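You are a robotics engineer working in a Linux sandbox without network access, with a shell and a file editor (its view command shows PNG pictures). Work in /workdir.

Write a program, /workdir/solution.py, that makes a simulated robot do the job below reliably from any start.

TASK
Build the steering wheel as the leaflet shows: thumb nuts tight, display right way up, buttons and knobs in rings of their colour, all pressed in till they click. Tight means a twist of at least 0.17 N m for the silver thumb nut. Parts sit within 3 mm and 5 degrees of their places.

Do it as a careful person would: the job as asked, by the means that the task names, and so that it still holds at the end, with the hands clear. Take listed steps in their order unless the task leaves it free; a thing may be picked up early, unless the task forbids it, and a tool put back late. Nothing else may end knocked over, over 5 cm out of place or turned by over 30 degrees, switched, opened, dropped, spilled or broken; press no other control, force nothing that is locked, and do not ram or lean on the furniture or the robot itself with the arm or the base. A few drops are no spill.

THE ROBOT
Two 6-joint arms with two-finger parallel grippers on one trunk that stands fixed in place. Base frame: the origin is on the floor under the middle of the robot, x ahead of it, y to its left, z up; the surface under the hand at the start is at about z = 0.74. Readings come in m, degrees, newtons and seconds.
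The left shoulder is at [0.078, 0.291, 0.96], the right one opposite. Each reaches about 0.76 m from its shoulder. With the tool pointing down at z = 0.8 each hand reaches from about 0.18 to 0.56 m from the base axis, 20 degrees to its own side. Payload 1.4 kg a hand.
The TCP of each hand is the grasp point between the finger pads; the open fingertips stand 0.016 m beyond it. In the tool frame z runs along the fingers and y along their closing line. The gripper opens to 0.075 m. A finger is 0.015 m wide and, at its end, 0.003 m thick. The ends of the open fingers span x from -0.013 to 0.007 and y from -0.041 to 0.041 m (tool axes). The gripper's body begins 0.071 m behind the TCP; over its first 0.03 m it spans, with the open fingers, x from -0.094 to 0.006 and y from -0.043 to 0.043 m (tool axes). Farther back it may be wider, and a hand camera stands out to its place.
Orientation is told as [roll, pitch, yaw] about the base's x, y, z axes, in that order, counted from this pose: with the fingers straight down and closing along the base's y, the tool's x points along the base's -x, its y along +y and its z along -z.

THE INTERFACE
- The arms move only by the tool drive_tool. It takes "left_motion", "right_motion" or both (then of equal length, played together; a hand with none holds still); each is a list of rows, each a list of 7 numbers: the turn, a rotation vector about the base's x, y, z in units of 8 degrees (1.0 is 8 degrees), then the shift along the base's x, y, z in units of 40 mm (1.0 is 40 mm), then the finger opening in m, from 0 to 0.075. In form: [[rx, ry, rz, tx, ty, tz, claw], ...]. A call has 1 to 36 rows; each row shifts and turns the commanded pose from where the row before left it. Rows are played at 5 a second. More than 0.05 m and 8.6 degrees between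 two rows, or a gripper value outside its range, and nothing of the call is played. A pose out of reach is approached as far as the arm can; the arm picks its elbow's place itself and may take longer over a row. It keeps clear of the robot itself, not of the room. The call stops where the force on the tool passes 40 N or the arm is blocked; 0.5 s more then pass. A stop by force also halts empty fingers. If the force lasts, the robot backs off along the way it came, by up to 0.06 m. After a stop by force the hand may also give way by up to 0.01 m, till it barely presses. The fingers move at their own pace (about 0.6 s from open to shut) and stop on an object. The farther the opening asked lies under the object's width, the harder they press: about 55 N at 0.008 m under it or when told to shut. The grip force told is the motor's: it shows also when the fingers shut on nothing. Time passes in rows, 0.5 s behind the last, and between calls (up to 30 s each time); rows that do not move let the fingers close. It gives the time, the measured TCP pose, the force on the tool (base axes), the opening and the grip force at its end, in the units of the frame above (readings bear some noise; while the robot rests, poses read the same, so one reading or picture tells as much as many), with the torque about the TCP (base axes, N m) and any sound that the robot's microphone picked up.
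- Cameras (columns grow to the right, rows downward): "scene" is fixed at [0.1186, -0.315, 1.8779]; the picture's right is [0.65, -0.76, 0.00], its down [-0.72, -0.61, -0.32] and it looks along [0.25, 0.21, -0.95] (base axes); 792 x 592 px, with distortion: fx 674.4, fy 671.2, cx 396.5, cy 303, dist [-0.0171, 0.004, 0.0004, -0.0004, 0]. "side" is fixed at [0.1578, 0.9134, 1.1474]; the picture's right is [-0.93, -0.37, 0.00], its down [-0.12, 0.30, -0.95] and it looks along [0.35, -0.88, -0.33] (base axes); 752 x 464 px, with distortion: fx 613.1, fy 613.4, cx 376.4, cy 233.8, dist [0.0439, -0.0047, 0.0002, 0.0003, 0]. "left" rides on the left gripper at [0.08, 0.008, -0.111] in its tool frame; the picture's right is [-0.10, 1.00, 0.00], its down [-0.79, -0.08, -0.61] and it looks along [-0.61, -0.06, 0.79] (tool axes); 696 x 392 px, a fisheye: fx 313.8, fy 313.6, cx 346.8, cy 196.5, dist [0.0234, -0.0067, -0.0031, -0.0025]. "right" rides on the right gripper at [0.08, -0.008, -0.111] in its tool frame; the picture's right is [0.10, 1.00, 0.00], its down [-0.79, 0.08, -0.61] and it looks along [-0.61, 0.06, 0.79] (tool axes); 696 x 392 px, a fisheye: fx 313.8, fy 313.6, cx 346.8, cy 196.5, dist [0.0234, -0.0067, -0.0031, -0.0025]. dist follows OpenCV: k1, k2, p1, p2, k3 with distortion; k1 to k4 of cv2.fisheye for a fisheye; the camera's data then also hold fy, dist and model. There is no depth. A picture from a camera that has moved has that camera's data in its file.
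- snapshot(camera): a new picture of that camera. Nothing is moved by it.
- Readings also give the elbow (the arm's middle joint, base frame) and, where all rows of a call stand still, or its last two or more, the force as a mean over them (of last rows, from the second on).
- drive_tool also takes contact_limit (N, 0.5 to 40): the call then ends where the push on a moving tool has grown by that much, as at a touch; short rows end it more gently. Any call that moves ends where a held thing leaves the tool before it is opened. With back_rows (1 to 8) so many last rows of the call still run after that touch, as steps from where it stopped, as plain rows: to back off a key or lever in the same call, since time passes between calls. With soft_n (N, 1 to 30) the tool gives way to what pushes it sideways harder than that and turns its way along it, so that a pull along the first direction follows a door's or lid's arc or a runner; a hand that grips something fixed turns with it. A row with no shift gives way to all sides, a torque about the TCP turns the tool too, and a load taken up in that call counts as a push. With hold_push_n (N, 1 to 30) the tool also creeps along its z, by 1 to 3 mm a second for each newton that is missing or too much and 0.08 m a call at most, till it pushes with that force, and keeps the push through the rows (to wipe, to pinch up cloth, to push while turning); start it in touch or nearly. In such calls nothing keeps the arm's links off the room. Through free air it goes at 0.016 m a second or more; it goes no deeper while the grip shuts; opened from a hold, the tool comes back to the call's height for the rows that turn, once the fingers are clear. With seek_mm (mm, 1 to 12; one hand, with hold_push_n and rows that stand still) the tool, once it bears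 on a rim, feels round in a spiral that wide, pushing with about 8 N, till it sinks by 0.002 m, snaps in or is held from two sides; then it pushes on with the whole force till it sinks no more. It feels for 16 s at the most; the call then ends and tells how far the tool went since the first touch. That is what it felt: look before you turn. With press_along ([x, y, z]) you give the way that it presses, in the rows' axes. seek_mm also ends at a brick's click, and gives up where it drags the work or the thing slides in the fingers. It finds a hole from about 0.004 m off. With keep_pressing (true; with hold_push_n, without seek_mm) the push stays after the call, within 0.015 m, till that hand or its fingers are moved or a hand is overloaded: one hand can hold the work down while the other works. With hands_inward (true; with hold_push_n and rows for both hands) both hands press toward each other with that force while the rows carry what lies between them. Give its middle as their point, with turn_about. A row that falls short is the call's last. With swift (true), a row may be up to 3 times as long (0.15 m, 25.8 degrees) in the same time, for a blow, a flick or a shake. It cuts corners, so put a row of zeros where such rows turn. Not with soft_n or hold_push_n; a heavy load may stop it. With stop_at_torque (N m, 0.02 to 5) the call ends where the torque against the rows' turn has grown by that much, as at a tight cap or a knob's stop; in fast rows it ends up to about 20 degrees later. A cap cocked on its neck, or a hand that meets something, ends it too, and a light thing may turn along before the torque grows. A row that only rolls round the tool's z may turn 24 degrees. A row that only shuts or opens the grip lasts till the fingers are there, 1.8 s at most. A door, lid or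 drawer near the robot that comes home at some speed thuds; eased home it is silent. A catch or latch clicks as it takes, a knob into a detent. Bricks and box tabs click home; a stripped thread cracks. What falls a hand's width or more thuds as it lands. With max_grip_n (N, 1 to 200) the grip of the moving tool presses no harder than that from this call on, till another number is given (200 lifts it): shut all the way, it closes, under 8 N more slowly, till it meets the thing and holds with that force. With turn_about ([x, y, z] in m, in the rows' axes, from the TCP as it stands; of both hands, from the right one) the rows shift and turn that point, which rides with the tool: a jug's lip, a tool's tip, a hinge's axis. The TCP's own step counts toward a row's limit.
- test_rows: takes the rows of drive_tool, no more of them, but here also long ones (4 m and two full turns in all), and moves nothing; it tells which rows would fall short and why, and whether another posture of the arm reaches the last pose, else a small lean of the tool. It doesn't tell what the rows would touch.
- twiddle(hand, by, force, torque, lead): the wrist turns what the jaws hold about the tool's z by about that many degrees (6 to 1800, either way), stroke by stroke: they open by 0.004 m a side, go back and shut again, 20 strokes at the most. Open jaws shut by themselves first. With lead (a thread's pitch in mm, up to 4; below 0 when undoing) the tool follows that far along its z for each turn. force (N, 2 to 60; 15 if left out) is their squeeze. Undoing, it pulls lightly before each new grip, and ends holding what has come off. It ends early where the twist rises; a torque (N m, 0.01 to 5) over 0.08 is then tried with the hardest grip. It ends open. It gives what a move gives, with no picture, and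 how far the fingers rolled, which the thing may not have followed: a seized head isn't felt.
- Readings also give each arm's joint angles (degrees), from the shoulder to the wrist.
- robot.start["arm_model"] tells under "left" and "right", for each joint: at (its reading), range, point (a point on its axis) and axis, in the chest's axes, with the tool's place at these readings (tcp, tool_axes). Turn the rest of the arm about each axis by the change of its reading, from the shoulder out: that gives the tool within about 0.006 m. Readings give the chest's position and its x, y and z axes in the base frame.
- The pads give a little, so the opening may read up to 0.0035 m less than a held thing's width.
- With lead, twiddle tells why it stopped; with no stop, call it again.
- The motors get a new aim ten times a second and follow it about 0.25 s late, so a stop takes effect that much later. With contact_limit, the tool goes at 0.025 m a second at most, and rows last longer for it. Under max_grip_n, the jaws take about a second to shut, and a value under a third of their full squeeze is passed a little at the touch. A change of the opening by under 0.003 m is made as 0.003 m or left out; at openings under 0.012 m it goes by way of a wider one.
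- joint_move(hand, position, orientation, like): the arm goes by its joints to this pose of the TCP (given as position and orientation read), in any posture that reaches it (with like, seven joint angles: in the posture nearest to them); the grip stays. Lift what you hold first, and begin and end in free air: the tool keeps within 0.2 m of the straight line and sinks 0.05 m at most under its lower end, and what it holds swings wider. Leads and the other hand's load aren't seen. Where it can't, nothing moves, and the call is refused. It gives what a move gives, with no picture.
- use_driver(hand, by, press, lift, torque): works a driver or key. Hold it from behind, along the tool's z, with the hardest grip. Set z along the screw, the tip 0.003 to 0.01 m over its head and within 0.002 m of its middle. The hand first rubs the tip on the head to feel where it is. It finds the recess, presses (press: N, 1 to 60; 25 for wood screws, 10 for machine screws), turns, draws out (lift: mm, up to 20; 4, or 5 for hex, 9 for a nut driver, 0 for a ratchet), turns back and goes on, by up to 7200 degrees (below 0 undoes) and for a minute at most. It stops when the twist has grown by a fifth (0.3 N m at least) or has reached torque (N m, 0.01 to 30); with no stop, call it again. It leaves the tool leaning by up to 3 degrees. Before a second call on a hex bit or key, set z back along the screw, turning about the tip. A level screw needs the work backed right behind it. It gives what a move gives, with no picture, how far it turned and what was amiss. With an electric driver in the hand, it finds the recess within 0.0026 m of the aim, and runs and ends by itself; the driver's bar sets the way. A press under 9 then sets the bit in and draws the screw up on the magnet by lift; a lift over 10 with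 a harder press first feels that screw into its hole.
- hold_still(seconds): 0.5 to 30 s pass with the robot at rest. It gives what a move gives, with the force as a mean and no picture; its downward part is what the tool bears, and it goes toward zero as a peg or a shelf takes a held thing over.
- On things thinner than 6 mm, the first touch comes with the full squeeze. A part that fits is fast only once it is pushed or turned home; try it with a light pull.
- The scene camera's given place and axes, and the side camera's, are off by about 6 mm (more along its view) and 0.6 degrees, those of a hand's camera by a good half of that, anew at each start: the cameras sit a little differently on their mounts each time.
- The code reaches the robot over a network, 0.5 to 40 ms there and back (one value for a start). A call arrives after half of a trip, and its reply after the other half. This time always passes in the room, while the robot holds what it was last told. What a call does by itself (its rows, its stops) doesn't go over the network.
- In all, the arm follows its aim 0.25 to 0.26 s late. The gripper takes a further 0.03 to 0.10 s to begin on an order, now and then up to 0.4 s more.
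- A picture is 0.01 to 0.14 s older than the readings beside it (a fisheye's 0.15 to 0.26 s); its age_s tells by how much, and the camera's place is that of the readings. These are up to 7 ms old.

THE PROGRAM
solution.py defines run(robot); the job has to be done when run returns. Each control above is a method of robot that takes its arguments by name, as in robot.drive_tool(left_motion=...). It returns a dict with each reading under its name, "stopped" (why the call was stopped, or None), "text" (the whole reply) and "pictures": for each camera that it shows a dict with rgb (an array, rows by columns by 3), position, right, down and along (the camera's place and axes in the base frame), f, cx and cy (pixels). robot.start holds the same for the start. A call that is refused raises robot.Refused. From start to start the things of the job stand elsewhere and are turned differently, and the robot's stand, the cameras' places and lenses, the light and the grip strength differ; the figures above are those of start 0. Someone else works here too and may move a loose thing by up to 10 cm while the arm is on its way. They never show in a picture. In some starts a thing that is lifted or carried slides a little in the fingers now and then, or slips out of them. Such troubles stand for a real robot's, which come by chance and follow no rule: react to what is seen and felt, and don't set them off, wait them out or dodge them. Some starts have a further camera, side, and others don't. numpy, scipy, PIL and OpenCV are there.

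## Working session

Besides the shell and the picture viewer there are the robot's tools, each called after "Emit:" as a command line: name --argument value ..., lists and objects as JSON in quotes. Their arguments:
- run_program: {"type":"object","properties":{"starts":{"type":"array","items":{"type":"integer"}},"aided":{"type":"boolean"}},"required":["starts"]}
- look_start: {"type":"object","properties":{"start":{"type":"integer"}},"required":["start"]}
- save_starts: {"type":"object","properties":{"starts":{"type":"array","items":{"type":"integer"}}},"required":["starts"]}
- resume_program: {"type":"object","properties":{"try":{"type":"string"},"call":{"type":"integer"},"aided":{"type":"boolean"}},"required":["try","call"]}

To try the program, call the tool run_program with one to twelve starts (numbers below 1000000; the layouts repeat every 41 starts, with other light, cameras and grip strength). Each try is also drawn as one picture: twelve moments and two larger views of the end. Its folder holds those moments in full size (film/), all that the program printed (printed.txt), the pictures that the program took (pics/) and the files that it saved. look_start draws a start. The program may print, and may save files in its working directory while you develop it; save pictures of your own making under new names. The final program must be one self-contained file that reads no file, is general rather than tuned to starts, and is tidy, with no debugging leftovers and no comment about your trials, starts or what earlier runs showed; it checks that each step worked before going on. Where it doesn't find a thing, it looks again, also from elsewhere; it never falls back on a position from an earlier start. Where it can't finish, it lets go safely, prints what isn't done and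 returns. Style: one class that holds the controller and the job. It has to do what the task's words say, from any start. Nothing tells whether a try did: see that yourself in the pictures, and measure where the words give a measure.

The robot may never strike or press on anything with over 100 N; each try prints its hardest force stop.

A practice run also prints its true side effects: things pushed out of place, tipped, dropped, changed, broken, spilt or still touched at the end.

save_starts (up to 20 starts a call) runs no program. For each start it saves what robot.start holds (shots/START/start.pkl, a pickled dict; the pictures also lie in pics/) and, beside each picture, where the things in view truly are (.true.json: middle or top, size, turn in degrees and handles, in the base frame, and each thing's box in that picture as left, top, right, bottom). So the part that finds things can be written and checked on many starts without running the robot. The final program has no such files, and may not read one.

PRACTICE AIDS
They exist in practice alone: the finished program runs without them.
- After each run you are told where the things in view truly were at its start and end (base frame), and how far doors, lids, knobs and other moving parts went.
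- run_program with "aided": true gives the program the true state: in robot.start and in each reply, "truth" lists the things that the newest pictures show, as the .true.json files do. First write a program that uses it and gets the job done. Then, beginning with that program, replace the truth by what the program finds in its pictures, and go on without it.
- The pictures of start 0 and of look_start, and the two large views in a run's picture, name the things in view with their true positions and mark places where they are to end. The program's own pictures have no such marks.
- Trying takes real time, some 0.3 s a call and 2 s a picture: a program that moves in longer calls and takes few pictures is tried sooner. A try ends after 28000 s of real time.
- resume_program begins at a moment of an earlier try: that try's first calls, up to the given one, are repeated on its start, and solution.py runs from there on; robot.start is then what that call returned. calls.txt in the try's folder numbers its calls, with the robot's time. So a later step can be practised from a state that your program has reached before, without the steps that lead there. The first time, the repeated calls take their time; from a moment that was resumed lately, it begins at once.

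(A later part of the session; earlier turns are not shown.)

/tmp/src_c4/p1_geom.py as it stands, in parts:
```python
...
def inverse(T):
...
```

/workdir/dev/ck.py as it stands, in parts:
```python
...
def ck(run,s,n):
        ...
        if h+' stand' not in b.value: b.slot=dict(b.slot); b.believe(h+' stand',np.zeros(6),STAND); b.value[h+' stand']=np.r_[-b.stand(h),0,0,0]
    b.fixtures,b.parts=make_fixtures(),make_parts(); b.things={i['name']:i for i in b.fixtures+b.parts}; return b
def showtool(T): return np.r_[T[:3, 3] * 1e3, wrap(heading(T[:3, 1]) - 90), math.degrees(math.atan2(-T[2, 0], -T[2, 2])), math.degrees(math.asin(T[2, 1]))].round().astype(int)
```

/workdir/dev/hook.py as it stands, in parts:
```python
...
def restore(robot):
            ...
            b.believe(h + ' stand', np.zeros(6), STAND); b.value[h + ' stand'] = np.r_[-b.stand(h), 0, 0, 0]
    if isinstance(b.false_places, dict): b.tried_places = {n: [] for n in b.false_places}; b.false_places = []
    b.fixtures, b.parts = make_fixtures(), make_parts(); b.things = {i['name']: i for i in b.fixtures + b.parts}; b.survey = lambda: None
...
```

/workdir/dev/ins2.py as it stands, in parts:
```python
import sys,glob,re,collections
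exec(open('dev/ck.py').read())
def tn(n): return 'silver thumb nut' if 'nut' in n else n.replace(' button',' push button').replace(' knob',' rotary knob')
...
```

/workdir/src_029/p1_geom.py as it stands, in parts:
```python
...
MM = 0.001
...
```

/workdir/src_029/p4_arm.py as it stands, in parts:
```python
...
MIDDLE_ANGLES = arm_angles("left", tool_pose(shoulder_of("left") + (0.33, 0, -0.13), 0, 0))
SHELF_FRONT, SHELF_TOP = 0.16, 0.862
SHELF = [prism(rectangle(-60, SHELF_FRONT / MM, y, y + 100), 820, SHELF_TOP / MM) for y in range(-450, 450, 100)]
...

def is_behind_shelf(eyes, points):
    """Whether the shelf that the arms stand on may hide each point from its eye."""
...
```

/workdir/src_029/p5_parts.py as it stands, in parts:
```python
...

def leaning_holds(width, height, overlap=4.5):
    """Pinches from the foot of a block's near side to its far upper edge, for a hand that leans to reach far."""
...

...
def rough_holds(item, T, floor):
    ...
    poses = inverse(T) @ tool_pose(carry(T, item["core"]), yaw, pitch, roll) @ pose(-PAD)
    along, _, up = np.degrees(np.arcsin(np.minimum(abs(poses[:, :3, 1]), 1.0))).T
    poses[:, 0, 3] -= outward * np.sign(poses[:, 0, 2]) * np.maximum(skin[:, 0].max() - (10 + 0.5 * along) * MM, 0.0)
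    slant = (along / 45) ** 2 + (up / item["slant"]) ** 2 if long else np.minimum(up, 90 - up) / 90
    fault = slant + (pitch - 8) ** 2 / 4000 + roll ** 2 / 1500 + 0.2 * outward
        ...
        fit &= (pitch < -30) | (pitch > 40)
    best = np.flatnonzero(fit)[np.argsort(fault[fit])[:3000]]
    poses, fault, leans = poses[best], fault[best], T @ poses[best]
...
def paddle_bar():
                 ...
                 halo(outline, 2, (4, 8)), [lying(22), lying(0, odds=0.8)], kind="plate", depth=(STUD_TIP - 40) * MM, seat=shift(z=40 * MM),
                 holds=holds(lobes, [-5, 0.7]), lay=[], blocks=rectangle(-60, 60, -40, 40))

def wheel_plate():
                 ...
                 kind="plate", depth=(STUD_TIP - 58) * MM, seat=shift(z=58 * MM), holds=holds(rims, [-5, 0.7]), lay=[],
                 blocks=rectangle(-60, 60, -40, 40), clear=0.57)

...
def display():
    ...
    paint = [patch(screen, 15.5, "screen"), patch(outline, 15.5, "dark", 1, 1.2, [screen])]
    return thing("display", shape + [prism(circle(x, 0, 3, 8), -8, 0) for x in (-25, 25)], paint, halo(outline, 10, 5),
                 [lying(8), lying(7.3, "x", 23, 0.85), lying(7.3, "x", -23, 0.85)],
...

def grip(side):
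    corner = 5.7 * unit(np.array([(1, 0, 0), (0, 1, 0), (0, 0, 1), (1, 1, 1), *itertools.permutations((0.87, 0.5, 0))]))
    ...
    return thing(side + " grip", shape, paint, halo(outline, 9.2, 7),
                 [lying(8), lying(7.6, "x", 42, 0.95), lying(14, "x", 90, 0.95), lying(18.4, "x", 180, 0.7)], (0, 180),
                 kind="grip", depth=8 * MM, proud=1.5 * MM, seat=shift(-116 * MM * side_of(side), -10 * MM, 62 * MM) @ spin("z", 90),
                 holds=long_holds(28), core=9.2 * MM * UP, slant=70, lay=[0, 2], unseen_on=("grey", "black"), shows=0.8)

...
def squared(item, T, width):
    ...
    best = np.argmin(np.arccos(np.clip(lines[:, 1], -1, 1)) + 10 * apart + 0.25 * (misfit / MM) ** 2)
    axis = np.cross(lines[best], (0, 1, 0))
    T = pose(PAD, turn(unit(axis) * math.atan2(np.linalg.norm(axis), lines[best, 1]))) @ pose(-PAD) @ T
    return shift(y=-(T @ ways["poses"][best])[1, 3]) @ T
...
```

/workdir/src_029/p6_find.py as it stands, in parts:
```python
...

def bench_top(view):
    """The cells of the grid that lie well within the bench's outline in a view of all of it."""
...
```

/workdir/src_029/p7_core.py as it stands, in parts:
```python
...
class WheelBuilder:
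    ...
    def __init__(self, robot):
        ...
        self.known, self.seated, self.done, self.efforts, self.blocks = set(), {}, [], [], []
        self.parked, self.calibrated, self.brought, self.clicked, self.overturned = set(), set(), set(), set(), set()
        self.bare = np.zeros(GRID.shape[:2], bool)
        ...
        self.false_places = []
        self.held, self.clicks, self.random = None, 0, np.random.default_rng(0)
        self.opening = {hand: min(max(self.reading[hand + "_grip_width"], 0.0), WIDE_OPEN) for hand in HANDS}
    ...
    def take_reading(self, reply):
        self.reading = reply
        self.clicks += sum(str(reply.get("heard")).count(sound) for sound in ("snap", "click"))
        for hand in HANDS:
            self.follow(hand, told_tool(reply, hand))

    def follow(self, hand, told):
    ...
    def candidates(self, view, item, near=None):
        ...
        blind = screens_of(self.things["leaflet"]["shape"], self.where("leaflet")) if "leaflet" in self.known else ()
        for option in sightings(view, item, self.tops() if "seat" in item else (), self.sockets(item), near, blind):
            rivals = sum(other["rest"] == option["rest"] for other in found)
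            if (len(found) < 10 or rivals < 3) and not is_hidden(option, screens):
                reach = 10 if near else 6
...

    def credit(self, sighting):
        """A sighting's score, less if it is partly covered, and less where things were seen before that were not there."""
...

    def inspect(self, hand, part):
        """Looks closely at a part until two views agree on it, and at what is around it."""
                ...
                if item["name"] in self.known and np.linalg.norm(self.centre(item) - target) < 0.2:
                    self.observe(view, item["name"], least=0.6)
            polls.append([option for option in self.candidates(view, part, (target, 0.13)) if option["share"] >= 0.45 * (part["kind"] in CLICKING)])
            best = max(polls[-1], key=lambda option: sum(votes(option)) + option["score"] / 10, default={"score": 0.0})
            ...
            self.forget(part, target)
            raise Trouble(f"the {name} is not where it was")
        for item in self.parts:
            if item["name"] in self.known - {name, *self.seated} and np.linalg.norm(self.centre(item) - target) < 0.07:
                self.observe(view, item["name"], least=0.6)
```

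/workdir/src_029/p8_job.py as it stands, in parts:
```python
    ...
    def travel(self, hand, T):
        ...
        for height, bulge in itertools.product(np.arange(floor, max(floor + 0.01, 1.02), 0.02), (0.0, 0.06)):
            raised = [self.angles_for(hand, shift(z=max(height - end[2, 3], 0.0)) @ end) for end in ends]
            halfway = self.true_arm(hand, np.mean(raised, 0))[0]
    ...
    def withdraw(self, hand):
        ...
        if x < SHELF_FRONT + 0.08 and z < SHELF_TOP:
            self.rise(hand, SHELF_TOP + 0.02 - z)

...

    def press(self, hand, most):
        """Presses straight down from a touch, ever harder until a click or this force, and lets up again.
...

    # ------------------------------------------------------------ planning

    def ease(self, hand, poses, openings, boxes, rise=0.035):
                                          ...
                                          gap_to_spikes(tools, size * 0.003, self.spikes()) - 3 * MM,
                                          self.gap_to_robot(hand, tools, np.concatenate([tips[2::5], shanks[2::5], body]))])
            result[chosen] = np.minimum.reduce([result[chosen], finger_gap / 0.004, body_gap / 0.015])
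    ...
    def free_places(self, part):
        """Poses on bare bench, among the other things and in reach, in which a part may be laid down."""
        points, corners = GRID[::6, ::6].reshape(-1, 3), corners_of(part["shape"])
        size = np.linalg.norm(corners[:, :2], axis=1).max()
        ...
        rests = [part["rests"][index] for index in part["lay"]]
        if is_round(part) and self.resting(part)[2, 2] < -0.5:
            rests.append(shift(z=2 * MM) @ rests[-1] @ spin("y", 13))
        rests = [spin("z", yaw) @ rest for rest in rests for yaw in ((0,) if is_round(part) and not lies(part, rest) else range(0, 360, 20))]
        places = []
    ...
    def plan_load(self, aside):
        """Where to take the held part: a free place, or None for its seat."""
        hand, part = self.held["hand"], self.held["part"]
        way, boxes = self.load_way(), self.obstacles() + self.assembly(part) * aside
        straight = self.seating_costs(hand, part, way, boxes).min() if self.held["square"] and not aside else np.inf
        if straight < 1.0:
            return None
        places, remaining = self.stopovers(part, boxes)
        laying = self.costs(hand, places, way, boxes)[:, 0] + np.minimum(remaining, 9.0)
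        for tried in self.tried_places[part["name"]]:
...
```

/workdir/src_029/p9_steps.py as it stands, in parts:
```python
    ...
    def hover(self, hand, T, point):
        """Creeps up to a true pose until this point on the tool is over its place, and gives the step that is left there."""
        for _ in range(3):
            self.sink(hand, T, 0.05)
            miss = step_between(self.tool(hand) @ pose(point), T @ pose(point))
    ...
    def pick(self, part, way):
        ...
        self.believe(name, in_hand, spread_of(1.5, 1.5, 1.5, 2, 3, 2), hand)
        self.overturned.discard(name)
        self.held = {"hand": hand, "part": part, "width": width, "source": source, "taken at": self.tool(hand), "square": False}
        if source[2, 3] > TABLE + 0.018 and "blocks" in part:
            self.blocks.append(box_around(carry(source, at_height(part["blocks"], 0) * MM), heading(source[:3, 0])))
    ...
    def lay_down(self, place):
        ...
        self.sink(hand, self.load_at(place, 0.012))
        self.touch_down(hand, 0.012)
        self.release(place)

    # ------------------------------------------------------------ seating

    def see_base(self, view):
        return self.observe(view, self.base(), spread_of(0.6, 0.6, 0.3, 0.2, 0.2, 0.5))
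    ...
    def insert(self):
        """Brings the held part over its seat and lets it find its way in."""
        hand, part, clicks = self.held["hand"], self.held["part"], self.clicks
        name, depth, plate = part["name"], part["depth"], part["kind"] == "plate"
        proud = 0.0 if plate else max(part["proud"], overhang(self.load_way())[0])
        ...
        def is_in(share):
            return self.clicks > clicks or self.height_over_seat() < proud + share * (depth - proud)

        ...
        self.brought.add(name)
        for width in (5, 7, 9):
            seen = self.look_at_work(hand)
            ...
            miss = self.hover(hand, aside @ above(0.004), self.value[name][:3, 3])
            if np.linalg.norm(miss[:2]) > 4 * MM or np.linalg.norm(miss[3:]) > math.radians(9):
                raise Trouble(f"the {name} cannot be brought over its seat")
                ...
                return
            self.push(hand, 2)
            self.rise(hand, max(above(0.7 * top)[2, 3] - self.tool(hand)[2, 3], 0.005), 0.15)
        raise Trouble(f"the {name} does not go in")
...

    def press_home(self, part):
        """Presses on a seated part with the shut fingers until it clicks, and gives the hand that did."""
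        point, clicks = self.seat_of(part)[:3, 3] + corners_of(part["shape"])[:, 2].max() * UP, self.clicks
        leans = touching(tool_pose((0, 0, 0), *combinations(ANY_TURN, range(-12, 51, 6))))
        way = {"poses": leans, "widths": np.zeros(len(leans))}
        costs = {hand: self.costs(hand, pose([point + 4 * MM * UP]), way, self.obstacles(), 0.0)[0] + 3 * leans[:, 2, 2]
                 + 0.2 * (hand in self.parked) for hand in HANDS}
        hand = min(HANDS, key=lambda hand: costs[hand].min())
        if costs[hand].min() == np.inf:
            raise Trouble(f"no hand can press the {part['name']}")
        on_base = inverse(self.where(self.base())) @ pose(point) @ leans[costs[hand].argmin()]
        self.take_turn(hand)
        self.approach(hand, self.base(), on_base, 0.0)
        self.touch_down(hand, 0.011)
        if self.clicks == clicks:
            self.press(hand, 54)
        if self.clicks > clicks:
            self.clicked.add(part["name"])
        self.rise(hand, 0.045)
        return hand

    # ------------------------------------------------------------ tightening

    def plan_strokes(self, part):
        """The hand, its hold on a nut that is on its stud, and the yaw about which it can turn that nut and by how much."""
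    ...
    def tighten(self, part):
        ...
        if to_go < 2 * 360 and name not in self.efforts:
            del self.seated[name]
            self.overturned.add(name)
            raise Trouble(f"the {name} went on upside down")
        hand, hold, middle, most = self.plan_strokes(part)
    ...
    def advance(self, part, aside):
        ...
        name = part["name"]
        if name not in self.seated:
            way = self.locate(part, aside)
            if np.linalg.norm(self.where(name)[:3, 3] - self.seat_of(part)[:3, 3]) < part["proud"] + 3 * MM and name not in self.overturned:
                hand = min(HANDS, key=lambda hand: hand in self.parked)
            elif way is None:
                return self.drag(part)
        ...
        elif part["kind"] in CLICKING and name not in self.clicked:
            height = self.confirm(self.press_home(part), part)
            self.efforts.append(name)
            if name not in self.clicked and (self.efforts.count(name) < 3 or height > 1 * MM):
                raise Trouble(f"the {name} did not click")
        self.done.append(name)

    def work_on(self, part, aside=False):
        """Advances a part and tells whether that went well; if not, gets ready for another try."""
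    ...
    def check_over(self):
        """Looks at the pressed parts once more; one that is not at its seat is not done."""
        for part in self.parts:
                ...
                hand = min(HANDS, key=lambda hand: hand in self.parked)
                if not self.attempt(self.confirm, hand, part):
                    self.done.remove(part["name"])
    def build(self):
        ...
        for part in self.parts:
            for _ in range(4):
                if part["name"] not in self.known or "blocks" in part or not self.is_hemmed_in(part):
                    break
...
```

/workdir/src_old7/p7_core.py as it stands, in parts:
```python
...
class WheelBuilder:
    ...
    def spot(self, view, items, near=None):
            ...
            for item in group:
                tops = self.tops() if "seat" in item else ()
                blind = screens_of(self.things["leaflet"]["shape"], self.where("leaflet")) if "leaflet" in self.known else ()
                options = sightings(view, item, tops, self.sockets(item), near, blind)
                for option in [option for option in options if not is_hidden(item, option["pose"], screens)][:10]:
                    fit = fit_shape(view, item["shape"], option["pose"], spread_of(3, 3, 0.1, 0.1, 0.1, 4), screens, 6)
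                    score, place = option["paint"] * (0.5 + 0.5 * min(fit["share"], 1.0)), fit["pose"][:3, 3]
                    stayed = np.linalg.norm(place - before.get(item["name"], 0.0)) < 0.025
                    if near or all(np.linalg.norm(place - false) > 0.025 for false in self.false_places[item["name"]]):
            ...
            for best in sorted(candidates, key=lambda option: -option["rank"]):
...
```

```bash
cd /workdir && awk '/==== display/{f=1} /==== left grip/{f=0} f' runs/029_start2/log.txt | awk '/press /{f=1} f' | grep -v "see \|look_at" | sed "s/tz [-0-9.]* //; s/ t[0-9]* \[/ [/; s/{'hold_push_n': \([0-9.]*\)}/P\1/;s/  */ /g" | cut -c1-120 | head -64
```

```text
[986] press 
[987] d r n3 [646 -24 820 82 56 -13] e41 F [-2.9 -2.8 10.7] w45.5 g55 
[988] d r n3 [645 -24 817 82 56 -13] e40 F [-5.5 -5.9 18.5] w45.2 g54 
[989] d r n3 [644 -25 814 83 57 -13] e42 F [-8.9 -7.3 23.8] w45.2 g54 
[990] d r n3 [640 -25 806 83 56 -12] e42 F [-6. -7.4 26.7] w45.2 g53 
[991] d r n3 [639 -25 803 83 57 -12] e43 F [-4.6 -9. 33.4] w45.2 g54 
[992] d r n7 [646 -23 824 83 56 -13] e39 F [-6.6 -1.9 2.8] w45.2 g54 
[993] d r n6 [647 -23 824 83 56 -13] e39 P2 F [-2.1 -2.2 3.2] w45.2 g54 
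[993] release 
[994] d r n1 [648 -25 822 82 55 -13] e39 F [-2.5 -1.2 0.8] w56.4 g0 
[995] d r n6 [641 -26 852 82 54 -14] e43 F [ 0.4 0.7 -1.7] w56.4 g0 
[997] seen_at_seat -> (array([-0.8, 0.4, 1.8, -0. , 0.3, -0.2]), '| true [649 5 807] y-90 t0 bel-true [ 1.9 1. -1.8] y-9
[997] press_home 
[998] d r n1 [641 -29 852 81 54 -14] e44 F [ 1.4 0.3 -0.9] w0.0 g42 
[999] d r n12 [644 1 877 30 47 0] e38 F [-1.7 -1.8 -0.6] w0.0 g42 
[1002] d r n7 [645 3 855 30 48 0] e43 {'contact_limit': 15} F [-2.6 -0.9 -0.4] w0.0 g42 
[1005] d r n6 [643 1 840 30 47 0] e47 {'contact_limit': 15} F [1.3 0.7 0.2] w0.0 g42 
[1006] d r n7 [649 4 832 30 50 0] e48 P3 F [-0.1 -0.1 1.2] w0.0 g42 
[1007] d r n6 [651 5 832 30 50 0] e49 P3 F [-0.4 -0.1 3.3] w0.0 g42 
[1007] press 
[1008] d r n3 [653 7 830 30 51 0] e49 F [ 0.1 -0.9 8.3] w0.0 g42 
[1009] d r n3 [656 7 827 30 52 -1] e49 F [ 0.6 0.1 12.5] w0.0 g42 
[1010] d r n3 [660 9 823 30 53 -1] e49 F [ 0.1 0.1 17. ] w0.0 g42 
[1011] d r n3 [663 10 818 30 54 -1] e49 F [ 4. 1.9 19.2] w0.0 g42 
[1012] d r n3 [660 10 810 30 53 -1] e49 F [ 0.2 -0.9 22.5] w0.0 g42 
[1013] d r n3 [666 13 827 29 56 -1] e51 F [-7.5 -4.3 11.3] w0.0 g42 row 3: the arm was blocked (hand on something outsid
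[1014] d r n4 [663 8 832 29 53 -1] e48 F [0.5 0.7 4.9] w0.0 g43 
[1015] d r n6 [645 1 854 30 48 0] e44 F [-1.7 -0.1 -0.5] w0.0 g42 
[1017] seen_at_seat -> (array([-0. , 0.3, 1.6, -0.5, -0.2, -1. ]), '| true [648 5 807] y-90 t0 bel-true [ 2.9 1. -1.8] y
[1017] TROUBLE in advance the display did not click
[1017] recover 
[1018] d r n6 [640 -2 890 30 46 0] e36 F [-2.2 -1.2 -1.3] w0.0 g42 
[1018] ==== display t2092
[1018] press_home 
[1019] d r n1 [640 -1 891 30 46 0] e36 F [-2.3 -1.3 -0.4] w0.0 g42 
[1020] d r n3 [639 -1 871 30 46 0] e41 F [ 3.2 0.8 -0.5] w0.0 g42 
[1023] d r n7 [643 2 855 30 47 0] e44 {'contact_limit': 15} F [1. 0.4 0.9] w0.0 g42 
[1026] d r n6 [645 3 845 30 48 0] e46 {'contact_limit': 15} F [0.8 0.7 1.5] w0.0 g42 
[1027] d r n7 [650 6 833 30 50 0] e48 P3 F [-0.1 -0.1 1.5] w0.0 g42 
[1028] d r n6 [651 7 833 30 50 0] e48 P3 F [0.2 0. 2.9] w0.0 g42 
[1028] press 
[1029] d r n3 [654 9 830 30 52 0] e49 F [-0.9 -0.7 8. ] w0.0 g42 
[1030] d r n3 [655 9 826 30 52 0] e49 F [-2.4 -0.8 12.4] w0.0 g42 
[1031] d r n3 [657 9 822 30 53 0] e50 F [ 0.7 0.1 16.9] w0.0 g43 
[1032] d r n3 [661 11 819 30 54 0] e50 F [ 0.2 0.5 20.3] w0.0 g42 
[1033] d r n3 [661 10 812 30 53 -1] e50 F [ 4.3 1.3 22.4] w0.0 g42 
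[1034] d r n3 [660 9 807 30 53 -1] e50 F [ 0.9 0.2 31.6] w0.0 g42 
[1035] d r n3 [668 13 827 30 56 -1] e50 F [-7.2 -3.2 12.9] w0.0 g42 row 1: the arm was blocked (hand on something outsid
[1036] d r n4 [661 10 833 30 53 -1] e48 F [0.5 0.7 5.5] w0.0 g42 
[1037] d r n6 [644 2 853 30 47 0] e43 F [ 0.6 -0.7 -1.2] w0.0 g43 
[1039] seen_at_seat -> (array([-0.1, 0.3, 1.5, -0.5, -0.1, -1. ]), '| true [648 5 807] y-90 t0 bel-true [ 2.9 1. -1.8] y
[1039] TROUBLE in advance the display did not click
[1039] recover 
[1040] d r n6 [640 -2 889 30 46 0] e35 F [-1.2 -0.3 -0.8] w0.0 g42 
[1040] ==== display t2118
[1040] press_home 
[1041] d r n1 [640 -2 890 30 46 0] e35 F [-0.7 -0.6 -0.4] w0.0 g43 
[1042] d r n3 [639 0 871 30 46 0] e40 F [3.3 2.7 0.1] w0.0 g42 
[1045] d r n7 [641 1 852 30 47 0] e46 {'contact_limit': 15} F [2. 1.3 0.1] w0.0 g43 
[1048] d r n5 [646 3 848 30 48 0] e46 {'contact_limit': 15} F [-0.5 -0.6 0.2] w0.0 g42 
[1049] d r n7 [649 5 832 30 49 0] e48 P3 F [-0.2 0.1 1.1] w0.0 g42 
[1050] d r n6 [651 6 832 30 50 0] e48 P3 F [-1.2 -0.9 2.9] w0.0 g43 
[1050] press 
[1051] d r n3 [654 8 830 30 52 0] e50 F [0.7 0.4 9.3] w0.0 g42 
```

```bash
cd /workdir && grep -h "HEARD in" runs/02[79]*/log.txt | head -5; grep -ho "HEARD [a-z, ]*" runs/02[79]*/log.txt | sort | uniq -c; python - <<'E'
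import glob,re,numpy as np
D=[]
for f in sorted(glob.glob('/workdir/runs/02[679]*/log.txt')):
    z=None;lay=False
    for l in open(f):
        m=re.search(r'plan_load -> .* tool \[([^]]*)\]',l)
        if m: z=float(m.group(1).split()[2])
        if ' lay_down' in l: lay=True
        m=re.search(r' d [lr] n\d+ t\d+ \[([^]]*)\]',l)
        if m: t=float(m.group(1).split()[2])
        if ' release' in l and lay: D.append((t-z,f.split('/')[3],l.split()[0])); lay=False
        if '====' in l: lay=False
d=np.array([x[0] for x in D]); print(len(d),np.percentile(d,[0,1,5,50,95,99,100])); print(sorted(D)[-12:])
E
sed -n 67,97p src/p3_vision.py
```

```text
     18 HEARD pop  
    231 HEARD snap  
      4 HEARD snap row 
      1 HEARD thud row 
def visible_edges(shape, eye):
    """Points on the edges of a shape that an eye (in its frame) sees: place, direction and contrast."""
    found = []
    for feature in shape:
        kind, corners = feature["kind"], feature["points"]
        if feature["contrast"] is None:
            continue
        spacing = np.linalg.norm(corners.mean(0) - eye) * feature["spacing"]
        if kind == "solid":
            look = unit(corners.mean(0) - eye)
            across = unit(np.cross(look, np.eye(3)[np.argmin(abs(look))]))
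            rays = corners - eye
            flat = np.stack([rays @ across, rays @ np.cross(across, look)], 1) / np.maximum(rays @ look, 1e-3)[:, None]
            points, directions = along_loop(corners[ConvexHull(flat).vertices], spacing)
        else:
            points, directions = along_loop(corners, spacing)
            if np.cross(corners, np.roll(corners, -1, axis=0)).sum(0) @ (eye - corners.mean(0)) < 0:
                continue
            if kind == "wall":
                facing = np.einsum("ij,ij->i", np.cross(directions, UP), eye - points) > 0
                points = points - np.outer(facing * feature["depth"], UP)
        keep = np.ones(len(points), bool)
        for other in shape:
            if other["kind"] == "solid" and other is not feature:
                keep &= ~hidden(eye, points, other["planes"], -0.4 * MM)
        found.append((points[keep], directions[keep], np.broadcast_to(feature["contrast"], (keep.sum(), 2, 3))))
    if not found:
        return np.zeros((0, 3)), np.zeros((0, 3)), np.zeros((0, 2, 3))
    return tuple(np.concatenate(column) for column in zip(*found))

Traceback (most recent call last):
  File "<stdin>", line 11, in <module>
TypeError: unsupported operand type(s) for -: 'float' and 'NoneType'
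```

```bash
cd /workdir && grep -h -B12 "HEARD pop" runs/029*/log.txt | grep "====\|HEARD pop" | cut -c1-110 | head -4; python - <<'E'
import glob,re,numpy as np
D=[]
for f in sorted(glob.glob('/workdir/runs/02[679]*/log.txt')):
    z=None;lay=False
    for l in open(f):
        m=re.search(r'plan_load -> .* tool \[([^]]*)\]',l)
        if m: z=float(m.group(1).split()[2])
        if ' lay_down' in l: lay=True
        m=re.search(r' d [lr] n\d+ t\d+ \[([^]]*)\]',l)
        if m: t=float(m.group(1).split()[2])
        if ' release' in l and lay and z: D.append((t-z,f.split('/')[3],l.split()[0])); lay=False
        if '====' in l: lay=False; z=None
d=np.array([x[0] for x in D]); print(len(d),np.percentile(d,[0,1,5,50,95,99,100])); print(sorted(D)[-12:])
E
```

```text
[683]     d r n6 t1388 [ 554 -168  817   60   59    0] e105  F [-1.9 -1.7  2.7] tz 0.01 w16.3 g58 HEARD pop  
[622]     d r n8 t1235 [ 554 -210  818    0   55    0] e125  F [-1.1 -0.7 -0.1] tz 0.01 w16.7 g51 HEARD pop  
[678]     d l n6 t1336 [543 -42 818 -30  61  -1] e102  F [-1.9  1.1  1.3] tz -0.02 w16.7 g51 HEARD pop  
[897]     d r n3 t1712 [ 455 -199  819   15    7    0] e95  F [-1.8 -0.2  0.6] tz -0.01 w20.1 g52 HEARD pop  
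224 [-13.    -3.    -2.     0.     3.     7.31  19.  ]
[(3.0, '029_start29', '[474]'), (3.0, '029_start29', '[564]'), (3.0, '029_start49', '[62]'), (4.0, '026_start57', '[38]'), (4.0, '027_start42', '[960]'), (4.0, '027_start6', '[34]'), (4.0, '027_start7', '[767]'), (4.0, '029_start2', '[41]'), (5.0, '027_start43', '[1201]'), (8.0, '029_start5', '[49]'), (17.0, '027_start14', '[832]'), (19.0, '029_start5', '[977]')]
```

```bash
cd /workdir && for f in runs/029*/log.txt; do grep -n "HEARD pop" $f | cut -d: -f1 | while read n; do echo "## $f"; awk -v n=$n 'NR>=n-4 && NR<=n+26' $f | grep -v "see \|look_at" | awk '/====/{exit} {print}' | grep "HEARD\|press\|release\|seen_at\|TROUBLE\|height_over" | sed "s/tz [-0-9.]* //; s/ t[0-9]* \[/ [/; s/{'hold_push_n': \([0-9.]*\)}/P\1/;s/  */ /g" | cut -c1-130; done; done | head -70
```

```text
## runs/029_start14/log.txt
[682] d r n3 [ 549 -169 808 60 59 1] e106 F [-4.8 -6.6 25. ] w16.3 g58 HEARD snap 
[683] d r n6 [ 554 -168 817 60 59 0] e105 F [-1.9 -1.7 2.7] w16.3 g58 HEARD pop 
[684] release 
[687] seen_at_seat -> (array([ 0. , -0. , 0.4, 0.5, -0.7, 0.2]), '| true [ 558 -160 804] y-153 t0 bel-true [ 0.5 -2.2 -1.4] y-91 t
## runs/029_start3/log.txt
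[621] d r n3 [ 546 -211 801 0 54 0] e126 F [-4.5 -0.3 24.7] w16.7 g51 HEARD snap 
[622] d r n8 [ 554 -210 818 0 55 0] e125 F [-1.1 -0.7 -0.1] w16.7 g51 HEARD pop 
[623] release 
[626] seen_at_seat -> (array([-0. , -0. , 1.2, -0.8, -2.3, -0.2]), '| true [ 559 -209 804] y-129 t0 bel-true [ 2.3 0.3 -1.2] y-90 
## runs/029_start3/log.txt
[674] press 
[677] d l n3 [539 -41 808 -30 60 -1] e103 F [-4.6 3.2 18.5] w16.7 g52 HEARD snap 
[678] d l n6 [543 -42 818 -30 61 -1] e102 F [-1.9 1.1 1.3] w16.7 g51 HEARD pop 
[679] release 
[682] seen_at_seat -> (array([-0.1, -0.2, 1. , -0.7, -3.3, -0.2]), '| true [549 -46 804] y138 t0 bel-true [ 1.6 0.2 -1.5] y-90 t0'
## runs/029_start3/log.txt
[893] press 
[896] d r n3 [ 452 -199 816 15 7 0] e96 F [ 1.9 0.2 21.3] w20.1 g51 HEARD snap 
[897] d r n3 [ 455 -199 819 15 7 0] e95 F [-1.8 -0.2 0.6] w20.1 g52 HEARD pop 
[898] release 
[899] d r n1 [ 454 -196 819 15 8 1] e95 F [0.7 1.6 7.7] w31.2 g0 HEARD snap 
[901] seen_at_seat -> (array([-0.1, 0.2, 0.4, -1.1, -0.2, -0.2]), '| true [ 451 -198 805] y128 t0 bel-true [ 2.2 -0.1 0.3] y-90 t0
## runs/029_start33/log.txt
[468] press 
[471] d r n3 [514 -35 810 -16 56 0] e96 F [-7.4 1.5 19.9] w16.3 g56 HEARD snap 
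[472] d r n5 [517 -33 817 -16 55 0] e95 F [-3.7 -0.8 2. ] w16.3 g57 HEARD pop 
[473] release 
[474] d r n1 [517 -33 816 -16 55 0] e95 F [-1. -0.4 2.2] w27.4 g0 HEARD snap 
[476] seen_at_seat -> (array([-0. , -0. , 0.1, -0.1, 0.4, -0. ]), '| true [523 -33 803] y167 t0 bel-true [ 1.3 -1.3 -0.8] y-90 t0'
## runs/029_start33/log.txt
[713] press 
[716] d r n3 [540 -3 809 14 57 0] e102 F [-5.9 -2.5 19.9] w16.3 g57 HEARD snap 
[717] d r n6 [543 0 817 13 57 0] e100 F [-7.2 -2.6 8.6] w16.3 g58 HEARD pop 
[718] release 
[721] seen_at_seat -> (array([ 0. , -0. , 1.3, 1.4, -2.3, 0.1]), '| true [548 3 804] y-89 t0 bel-true [ 2.4 -1.1 -1.9] y-90 t0')
## runs/029_start33/log.txt
[819] press 
[822] d l n3 [552 -23 808 -61 58 -1] e93 F [-5.4 6.1 22.2] w16.3 g58 HEARD snap 
[823] d l n6 [556 -24 817 -60 58 0] e92 F [-0.2 0.4 1.6] w16.3 g57 HEARD pop 
[824] release 
[825] d l n1 [557 -25 816 -60 58 1] e92 F [-2.1 1.6 2.3] w27.4 g0 HEARD snap 
[827] seen_at_seat -> (array([ 0.7, 0.5, -2.2, 1.1, 0.9, 0. ]), '| true [559 -30 802] y131 t0 bel-true [ 1.1 -1.2 -0.1] y-90 t0')
## runs/029_start33/log.txt
[1106] d r n3 [470 16 805 0 19 -1] e60 F [-0.6 0.9 31.2] w27.0 g57 HEARD snap 
[1107] d r n5 [477 20 820 0 21 0] e59 F [-1.6 -1.5 -1.1] w27.0 g57 HEARD pop 
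[1108] release 
[1112] seen_at_seat -> (array([ 0.3, -0.1, 2.4, -0.4, 0.4, -0.2]), '')
## runs/029_start35/log.txt
[831] d r n3 [ 637 -102 798 15 55 0] e86 F [-15.3 -4.8 30.7] w16.3 g57 HEARD snap 
[832] d r n7 [645 -99 816 15 56 0] e84 F [-6. -2.5 3.9] w16.4 g57 HEARD pop 
[833] release 
[836] seen_at_seat -> (array([ 0.1, -0.4, 1.4, -0.4, -0.1, -0. ]), '| true [649 -94 804] y-122 t0 bel-true [ 2.2 -2.2 -1.8] y-90 t
## runs/029_start49/log.txt
[834] height_over_seat -> 0.1
[834] press 
[836] d l n3 [ 491 -189 809 -13 60 0] e58 F [-7.1 3. 17.8] w16.4 g56 HEARD snap 
[837] d l n5 [ 493 -190 815 -12 60 0] e57 F [-5.8 2.4 5.9] w16.4 g56 HEARD pop 
[838] release 
[842] seen_at_seat -> (array([ 0.9, 2.9, 0.4, -2. , -0.3, 0. ]), '| true [ 499 -193 804] y-28 t0 bel-true [ 1.9 0.3 -1.9] y-89 t0'
## runs/029_start49/log.txt
[940] press 
[943] d r n3 [498 -93 811 91 0 1] e53 F [ 5.3 5.6 24. ] w43.4 g56 HEARD snap 
[944] d r n3 [500 -93 816 91 1 0] e52 F [2.4 2.6 5.5] w43.4 g56 HEARD pop 
[945] release 
[946] d r n1 [504 -92 817 91 1 -1] e52 F [1.7 1.5 3.9] w54.4 g0 HEARD snap 
[949] seen_at_seat -> (array([-0.5, 0.4, -0.6, -1.3, -0.7, 0.1]), '| true [499 -95 806] y-89 t0 bel-true [ 0.6 0.3 -0.4] y-89 t0')
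## runs/029_start80/log.txt
[829] press 
[832] d l n3 [643 53 805 -32 59 -1] e86 F [-12.7 6.4 25.9] w17.0 g55 HEARD snap 
```

```bash
cd /workdir && python - <<'E'
import sys; sys.path.insert(0,'dev')
from ed import *
# ---- sounds
sub(P7,'''        self.reading = reply
        self.clicks += sum(str(reply.get("heard")).count(sound) for sound in ("snap", "click"))
        for hand in HANDS:
            self.follow(hand, told_tool(reply, hand))
''','''        self.reading, heard = reply, str(reply.get("heard"))
        for hand in HANDS:
            self.follow(hand, told_tool(reply, hand))
        if "pop" in heard:
            self.clicked -= self.under_the_fingers()
        elif "snap" in heard or "click" in heard:
            self.clicked |= self.under_the_fingers()

    def under_the_fingers(self):
        """The part that a sound came from: a snap is one going home, and a pop one coming loose again."""
        pads = np.array([carry(self.tool(hand), PAD) for hand in HANDS])
        gaps = {part["name"]: np.linalg.norm(carry(self.seat_of(part), corners_of(part["shape"]))[:, None] - pads, axis=2).min()
                for part in self.parts if part["kind"] in CLICKING and part["name"] in self.brought}
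        return {name for name, gap in gaps.items() if gap == min(gaps.values()) < 0.04}
''')
sub(P7,'''self.parked, self.calibrated, self.brought, self.clicked, self.overturned = set(), set(), set(), set(), set()''',
 '''self.parked, self.calibrated, self.brought, self.clicked, self.overturned, self.misfits = (set() for _ in range(6))''')
sub(P7,'''self.held, self.clicks, self.random = None, 0, np.random.default_rng(0)''','''self.held, self.random = None, np.random.default_rng(0)''')
between(P8,'    def press(self, hand, most):','    # ------------------------------------------------------------ planning','''    def press(self, hand, name, most):
        """Presses straight down on a part from a touch, ever harder until it clicks or up to this force, and eases off.
        The wrist is soft, so each joint is aimed beyond its place by as much as it gives under that force."""
        angles = arm_angles(hand, self.aim[hand])
        give = -GIVE * joint_effects(arm_pose(hand, angles)[1], carry(self.aim[hand], PAD))[2]
        for force in range(6, most + 1, 6):
            self.drive(hand, arm_pose(hand, angles + np.outer((force - 3, force, force), give))[0])
            if name in self.clicked or self.reading["stopped"]:
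                break
        step = step_between(self.aim[hand], arm_pose(hand, angles + min(force, 7) * give)[0])
        self.drive(hand, [nudge(self.aim[hand], share * step) for share in eased(row_length(step) / 0.3)], 1.0)

''')
sub(P9,'''hand, part, clicks = self.held["hand"], self.held["part"], self.clicks
        name, depth''','''hand, part = self.held["hand"], self.held["part"]
        name, depth''')
sub(P9,'return self.clicks > clicks or self.height_over_seat()','return name in self.clicked or self.height_over_seat()')
between(P9,'''            if np.linalg.norm(miss[:2]) > 4 * MM or''','''            self.rise(hand, max(above(0.7''','''            if np.linalg.norm(miss[:2]) < 4 * MM and np.linalg.norm(miss[3:]) < math.radians(9):
                self.touch_down(hand, depth - proud + 0.004)
                if is_in(0.35):
                    return
                self.push(hand, 8, 2, seek_mm=width)
                if is_in(0.4 if plate else 0.55):
                    return
                self.push(hand, 2)
''')
sub(P9,'for width in (5, 7, 9):','for width in (5, 7, 9, 9):')
between(P9,'''        hand, part, clicks = self.held["hand"], self.held["part"], self.clicks
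        self.insert()''','''        self.push(hand, 2)
        self.release(self.where(part''','''        hand, part = self.held["hand"], self.held["part"]
        self.insert()
        if part["kind"] in CLICKING and part["name"] not in self.clicked:
            self.press(hand, part["name"], 30)
''')
between(P9,'    def press_home(self, part):','    # ------------------------------------------------------------ tightening','''    def press_home(self, part):
        """Presses on a seated part with the shut fingers until it clicks, and gives the hand that did.
        Leaning fingers slide forward as they press, so they begin short of its middle."""
        _, half_width, height = corners_of(part["shape"]).max(0)
        point = self.seat_of(part)[:3, 3] + height * UP
        leans = touching(tool_pose((0, 0, 0), *combinations(ANY_TURN, range(-12, 51, 6))))
        ahead = leans[:, :3, 2] * (1, 1, 0)
        leans = pose(-0.9 * half_width * ahead * np.linalg.norm(ahead, axis=1, keepdims=True)) @ leans
        way = {"poses": leans, "widths": np.zeros(len(leans))}
        costs = {hand: self.costs(hand, pose([point + 4 * MM * UP]), way, self.obstacles(), 0.0)[0] + 3 * leans[:, 2, 2]
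                 + 0.2 * (hand in self.parked) for hand in HANDS}
        hand = min(HANDS, key=lambda hand: costs[hand].min())
        if costs[hand].min() == np.inf:
            raise Trouble(f"no hand can press the {part['name']}")
        on_base = inverse(self.where(self.base())) @ pose(point) @ leans[costs[hand].argmin()]
        self.take_turn(hand)
        self.approach(hand, self.base(), on_base, 0.0)
        self.touch_down(hand, 0.011)
        if part["name"] not in self.clicked:
            self.press(hand, part["name"], 54)
        self.rise(hand, 0.045)
        return hand

''')
# ---- misfits
sub(P9,'''        if name not in self.seated:
            way = self.locate(part, aside)
            if np.linalg.norm(self.where(name)[:3, 3] - self.seat_of(part)[:3, 3]) < part["proud"] + 3 * MM and name not in self.overturned:
''','''        if name not in self.seated:
            aside = aside or name in self.misfits
            way = self.locate(part, aside)
            if np.linalg.norm(self.where(name)[:3, 3] - self.seat_of(part)[:3, 3]) < part["proud"] + 3 * MM and not aside:
''')
sub(P9,'''            height = self.confirm(self.press_home(part), part)
            self.efforts.append(name)
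            if name not in self.clicked and (self.efforts.count(name) < 3 or height > 1 * MM):
                raise Trouble(f"the {name} did not click")
''','''            self.confirm(self.press_home(part), part)
            self.efforts.append(name)
            if name not in self.clicked:
                if self.efforts.count(name) % 3 == 0:
                    self.reject(part)
                raise Trouble(f"the {name} did not click")
''')
sub(P9,'''            del self.seated[name]
            self.overturned.add(name)
''','''            self.reject(part)
            self.overturned.add(name)
''')
sub(P9,'''    def press_home(self, part):''','''    def reject(self, part):
        """A part sits wrongly at its seat, and has to come off again."""
        del self.seated[part["name"]]
        self.misfits.add(part["name"])

    def press_home(self, part):''')
sub(P9,'''        self.overturned.discard(name)
''','''        self.overturned.discard(name)
        self.misfits.discard(name)
''')
sub(P9,'''                if not self.attempt(self.confirm, hand, part):''','''                if not (part["name"] in self.clicked and self.attempt(self.confirm, hand, part)):''')
sub(P9,'one that is not at its seat is not done','one that has come loose or is not at its seat is not done')
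# ---- lay_down
sub(P9,'''        self.touch_down(hand, 0.012)
        self.release(place)
''','''        self.touch_down(hand, 0.012)
        if self.where(name)[2, 3] > place[2, 3] + 0.01:
            self.blocks.append(box_around(carry(place, corners_of(self.things[name]["shape"]))))
            raise Trouble(f"something is in the way under the {name}")
        self.release(place)
''')
sub(P5,'blocks=rectangle(-60, 60, -40, 40))','blocks=rectangle(-62, 62, -31, 31))')
sub(P5,'blocks=rectangle(-60, 60, -40, 40), clear','blocks=rectangle(-57, 57, -61, 61), clear')
sub(P9,'for _ in range(3):\n            self.sink(hand, T, 0.05)','for _ in range(4):\n            self.sink(hand, T, 0.05)')
# ---- shelf
sub(P4,'SHELF_FRONT, SHELF_TOP = 0.16, 0.862','SHELF_FRONT, SHELF_TOP = 0.162, 0.864')
sub(P8,'self.gap_to_robot(hand, tools, np.concatenate([tips[2::5], shanks[2::5], body]))])','self.gap_to_robot(hand, tools, np.concatenate([tips, shanks, body])) - 4 * MM])')
sub(P4,'''def is_behind_shelf(''','''def lifted(T, height):
    """A tool pose raised to this height at least; beside the shelf it gives way to the front as well."""
    rise, beside = max(height - T[2, 3], 0.0), T[0, 3] < SHELF_FRONT + 0.08 and T[2, 3] < SHELF_TOP
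    return shift(beside * min(0.3 * rise, 0.02), 0, rise) @ T


def is_behind_shelf(''')
sub(P8,'self.angles_for(hand, shift(z=max(height - end[2, 3], 0.0)) @ end)','self.angles_for(hand, lifted(end, height))')
sub(P8,'self.rise(hand, SHELF_TOP + 0.02 - z)','self.glide(hand, lifted(self.tool(hand), SHELF_TOP + 0.02), 0.4)')
# ---- long parts
sub(P5,'''    along, _, up = np.degrees(np.arcsin(np.minimum(abs(poses[:, :3, 1]), 1.0))).T
''','''    line = abs(poses[:, :3, 1])
    along, up = np.degrees(np.arctan2(line[:, [0, 2]].T, [np.hypot(line[:, 1], line[:, 2]), np.hypot(line[:, 1], line[:, 0] * (not long))]))
''')
between(P5,'''    slant = (along / 45) ** 2''','''    best = np.flatnonzero(fit)''','''    fault = (pitch - 8) ** 2 / 4000 + roll ** 2 / 1500 + 0.2 * outward
    fit, overturned = np.maximum(*(joint_room(arm_angles(hand, T @ poses @ shift(z=-0.035))) for hand in HANDS)) > -4, T[2, 2] < -0.75
    if long:
        between_pins = (up > 78) & (along < 10) & (outward == 0) & (0 <= pitch) & (pitch <= 30) & item["holds"]["lying"].any()
        fit &= (along < (30 if floor > TABLE else 54)) & ((up < item["slant"]) | between_pins)
        fault += (along / (18 if floor > TABLE else 45)) ** 2 + (up / item["slant"]) ** 2 * ~between_pins
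        fault += overturned * np.where(outward & (pitch > 40), (along / 15) ** 2 - pitch / 25, 1.0)
    else:
        fit &= (pitch < -30) | (pitch > 40) | (not overturned)
        fault += np.minimum(up, 90 - up) / 90
''')
sub(P5,'''def leaning_holds(''','''def flat_holds(thickness):
    """Pinches on the top and between the pins of a long part that lies on its side."""
    poses = shift(z=thickness / 2 * MM) @ spin("x", np.array([90, 90, -90, -90])) @ tool_pose((0, 0, 0), np.array([0, 180, 0, 180]), 0) @ pose(-PAD)
    return {"poses": poses, "widths": np.full(4, thickness * MM), "fault": np.zeros(4), "lying": np.ones(4, bool)}


def leaning_holds(''')
sub(P5,'holds=long_holds(28), core=9.2 * MM * UP, slant=70, lay=[0, 2],','holds=joined(long_holds(28), flat_holds(18.4)), core=9.2 * MM * UP, slant=50, pins=20,')
sub(P5,'lying(18.4, "x", 180, 0.7)]','lying(18.4, "x", 180, 0.85)]')
sub(P5,'''    axis = np.cross(lines[best], (0, 1, 0))
''','''    if is_long(item) and unit(T[1, 1:3]) @ unit(ways["poses"][best, 1:3, 1]) < 0.55:
        return None
    axis = np.cross(lines[best], (0, 1, 0))
''')
between(P5,'''    return thing("display", shape''','''def grip(side)''','''    item = thing("display", shape + [prism(circle(x, 0, 3, 8), -8, 0) for x in (-25, 25)], paint, halo(outline, 10, 5),
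                 [lying(8), lying(7.3, "x", 23, 0.9), lying(7.3, "x", -23, 0.9)],
                 kind="display", depth=8 * MM, proud=1.5 * MM, seat=shift(0, 62 * MM, 62 * MM),
                 holds=joined(long_holds(44), leaning_holds(44, 16)), core=8 * MM * UP, slant=23, pins=25)
    back = thing("display", item["shape"], [patch(outline, 0, "rubber", 1, 3)], item["halo"], [lying(15.5, "x", 180, 0.7)])
    return {**item, "back": {**item, **back, "unseen_on": ("grey", "black")}}


''')
sub(P8,'''        if is_round(part) and self.resting(part)[2, 2] < -0.5:
            rests.append(shift(z=2 * MM) @ rests[-1] @ spin("y", 13))
''','''        uprightness = self.resting(part)[2, 2]
        if is_round(part) and uprightness < -0.5:
            rests.append(shift(z=2 * MM) @ rests[-1] @ spin("y", 13))
        elif is_long(part) and uprightness < 0.6:
            tipped = spin("x", np.array([52, -52, 90, -90])) if uprightness > -0.5 else spin("y", np.array([62, -62, 73, -73, 180]))
            rests += list(shift(z=6 * MM - lowest(tipped, corners)) @ tipped)
''')
sub(P8,'in which a part may be laid down."""','in which a part may be laid down.\n        One that is too far over to be stood up is tipped so far that it falls the right way."""')
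sub(P8,'np.minimum(remaining, 9.0)','np.minimum(remaining, 9.0 - 4 * places[:, 2, 2])')
sub(P6,'''def bench_top(view):''','''def pins_shown(view, item, T):
    """How plainly a long part's dark pins show where they would at this pose, from 0 to 1."""
    points = np.array([(side * item["pins"], 0, z) for side in (1, -1) for z in (-1.5, -3.5, -5.5, -7.5)]) * MM
    pin, *beside = np.log(seen_at(view, view["image"], carry(T @ shift(np.array([0, -8, 8]) * MM), points)).mean(-1) + 0.03)
    shows = ~hidden(carry(inverse(T), view["camera"][:3, 3]), points, item["shape"][0]["planes"], 0.0)
    return np.clip(((np.minimum(*beside) - pin) * shows).reshape(2, -1).max(1).min() / 0.25, 0, 1)


def bench_top(view):''')
between(P7,'''        for option in sightings(view, item, self.tops()''','''    def credit(''','''        tops = self.tops() if "seat" in item else ()
        for look, sockets in [(item, self.sockets(item))] + ([(item["back"], ())] if "back" in item else []):
            for rank, option in enumerate(sightings(view, look, tops, sockets, near, blind)):
                rivals = sum(other["rest"] == option["rest"] and other["item"] is look for other in found)
                if (rank < 10 or rivals < 3) and not is_hidden(option, screens):
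                    fit = fit_shape(view, item["shape"], option["pose"], spread_of(3, 3, 0.1, 0.1, 0.1, 4), screens, 10 if near else 6)
                    edges = 0.5 + 0.5 * min(fit["share"], 1.0)
                    if is_long(item):
                        edges *= edges * (1 + 0.35 * pins_shown(view, item, fit["pose"]))
                    found.append({**option, **fit, "score": option["paint"] * edges})
        return found

''')
sub(P7,'(rank < 10 or rivals < 3)','(len(found) < 10 or rivals < 3)')
sub(P7,'for rank, option in enumerate(sightings(view, look, tops, sockets, near, blind)):','for option in sightings(view, look, tops, sockets, near, blind):')
# ---- boards that have moved, parts that lean
sub(P7,'''                    self.observe(view, item["name"], least=0.6)
            polls''','''                    self.keep_track(view, item)
            polls''')
sub(P7,'''    def inspect(self, hand, part):''','''    def keep_track(self, view, item):
        """Measures a thing that parts stand in; a loose board that does not show where it was may have been moved."""
        if not self.observe(view, item["name"], least=0.6) and "sockets" in item:
            T = self.where(item["name"])
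            options = [option for option in self.candidates(view, item, (T[:3, 3], 0.1)) if option["pose"][:3, 0] @ T[:3, 0] > 0.5]
            best = max(options, key=lambda option: option["score"], default=None)
            if best and best["score"] > item["clear"] and best["share"] > 0.7:
                self.note(view, best)

    def inspect(self, hand, part):''')
sub(P7,'''            raise Trouble(f"the {name} is not where it was")
''','''            raise Trouble(f"the {name} is not where it was")
        if self.failed_holds[name] and not is_round(part):
            self.observe(view, name, spread_of(3, 3, 4, 12, 12, 5), least=0.7)
''')
sub(HOOK,'''    if isinstance(b.false_places, dict)''','''    b.misfits = getattr(b, 'misfits', set())
    if isinstance(b.false_places, dict)''')
sub('dev/ck.py','''    b.fixtures,b.parts=''','''    b.misfits=set(); b.fixtures,b.parts=''')
E
grep -n "clicks" src/*.py dev/hook.py dev/smoke.py; grep -n "def shift\|def spin\|def pose\|def carry" -A7 src/p1_geom.py | head -50
```

```text
src/p8_job.py:123:        """Presses straight down on a part from a touch, ever harder until it clicks or up to this force, and eases off.
src/p9_steps.py:237:        """Presses on a seated part with the shut fingers until it clicks, and gives the hand that did.
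27:def pose(position=(0, 0, 0), matrix=None):
28-    """A pose, or one for each of many positions."""
29-    result = np.tile(np.eye(4), np.shape(position)[:-1] + (1, 1))
30-    result[..., :3, 3] = position
31-    if matrix is not None:
32-        result[..., :3, :3] = matrix
33-    return result
34-
--
36:def shift(x=0.0, y=0.0, z=0.0):
37-    return pose(np.stack(np.broadcast_arrays(x, y, z), -1))
38-
39-
40:def spin(axis, degrees):
41-    """A pose that only turns, about the axis "x", "y" or "z"; or one for each of many angles."""
42-    (i, j), angles = {"x": (1, 2), "y": (2, 0), "z": (0, 1)}[axis], np.radians(degrees)
43-    T = np.tile(np.eye(4), angles.shape + (1, 1))
44-    T[..., i, i], T[..., i, j], T[..., j, i], T[..., j, j] = np.cos(angles), -np.sin(angles), np.sin(angles), np.cos(angles)
45-    return T
46-
47-
48:def carry(T, points):
49-    """Where a pose puts these points; or where each of many poses puts them all."""
50-    return np.asarray(points, float) @ T[..., :3, :3].swapaxes(-1, -2) + (T[:, None, :3, 3] if T.ndim > 2 else T[:3, 3])
51-
52-
53-def nudge(T, step):
54-    """The pose T shifted by step[:3] and turned about its own origin by step[3:]."""
55-    return pose(T[:3, 3] + step[:3], turn(step[3:]) @ T[:3, :3])
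```

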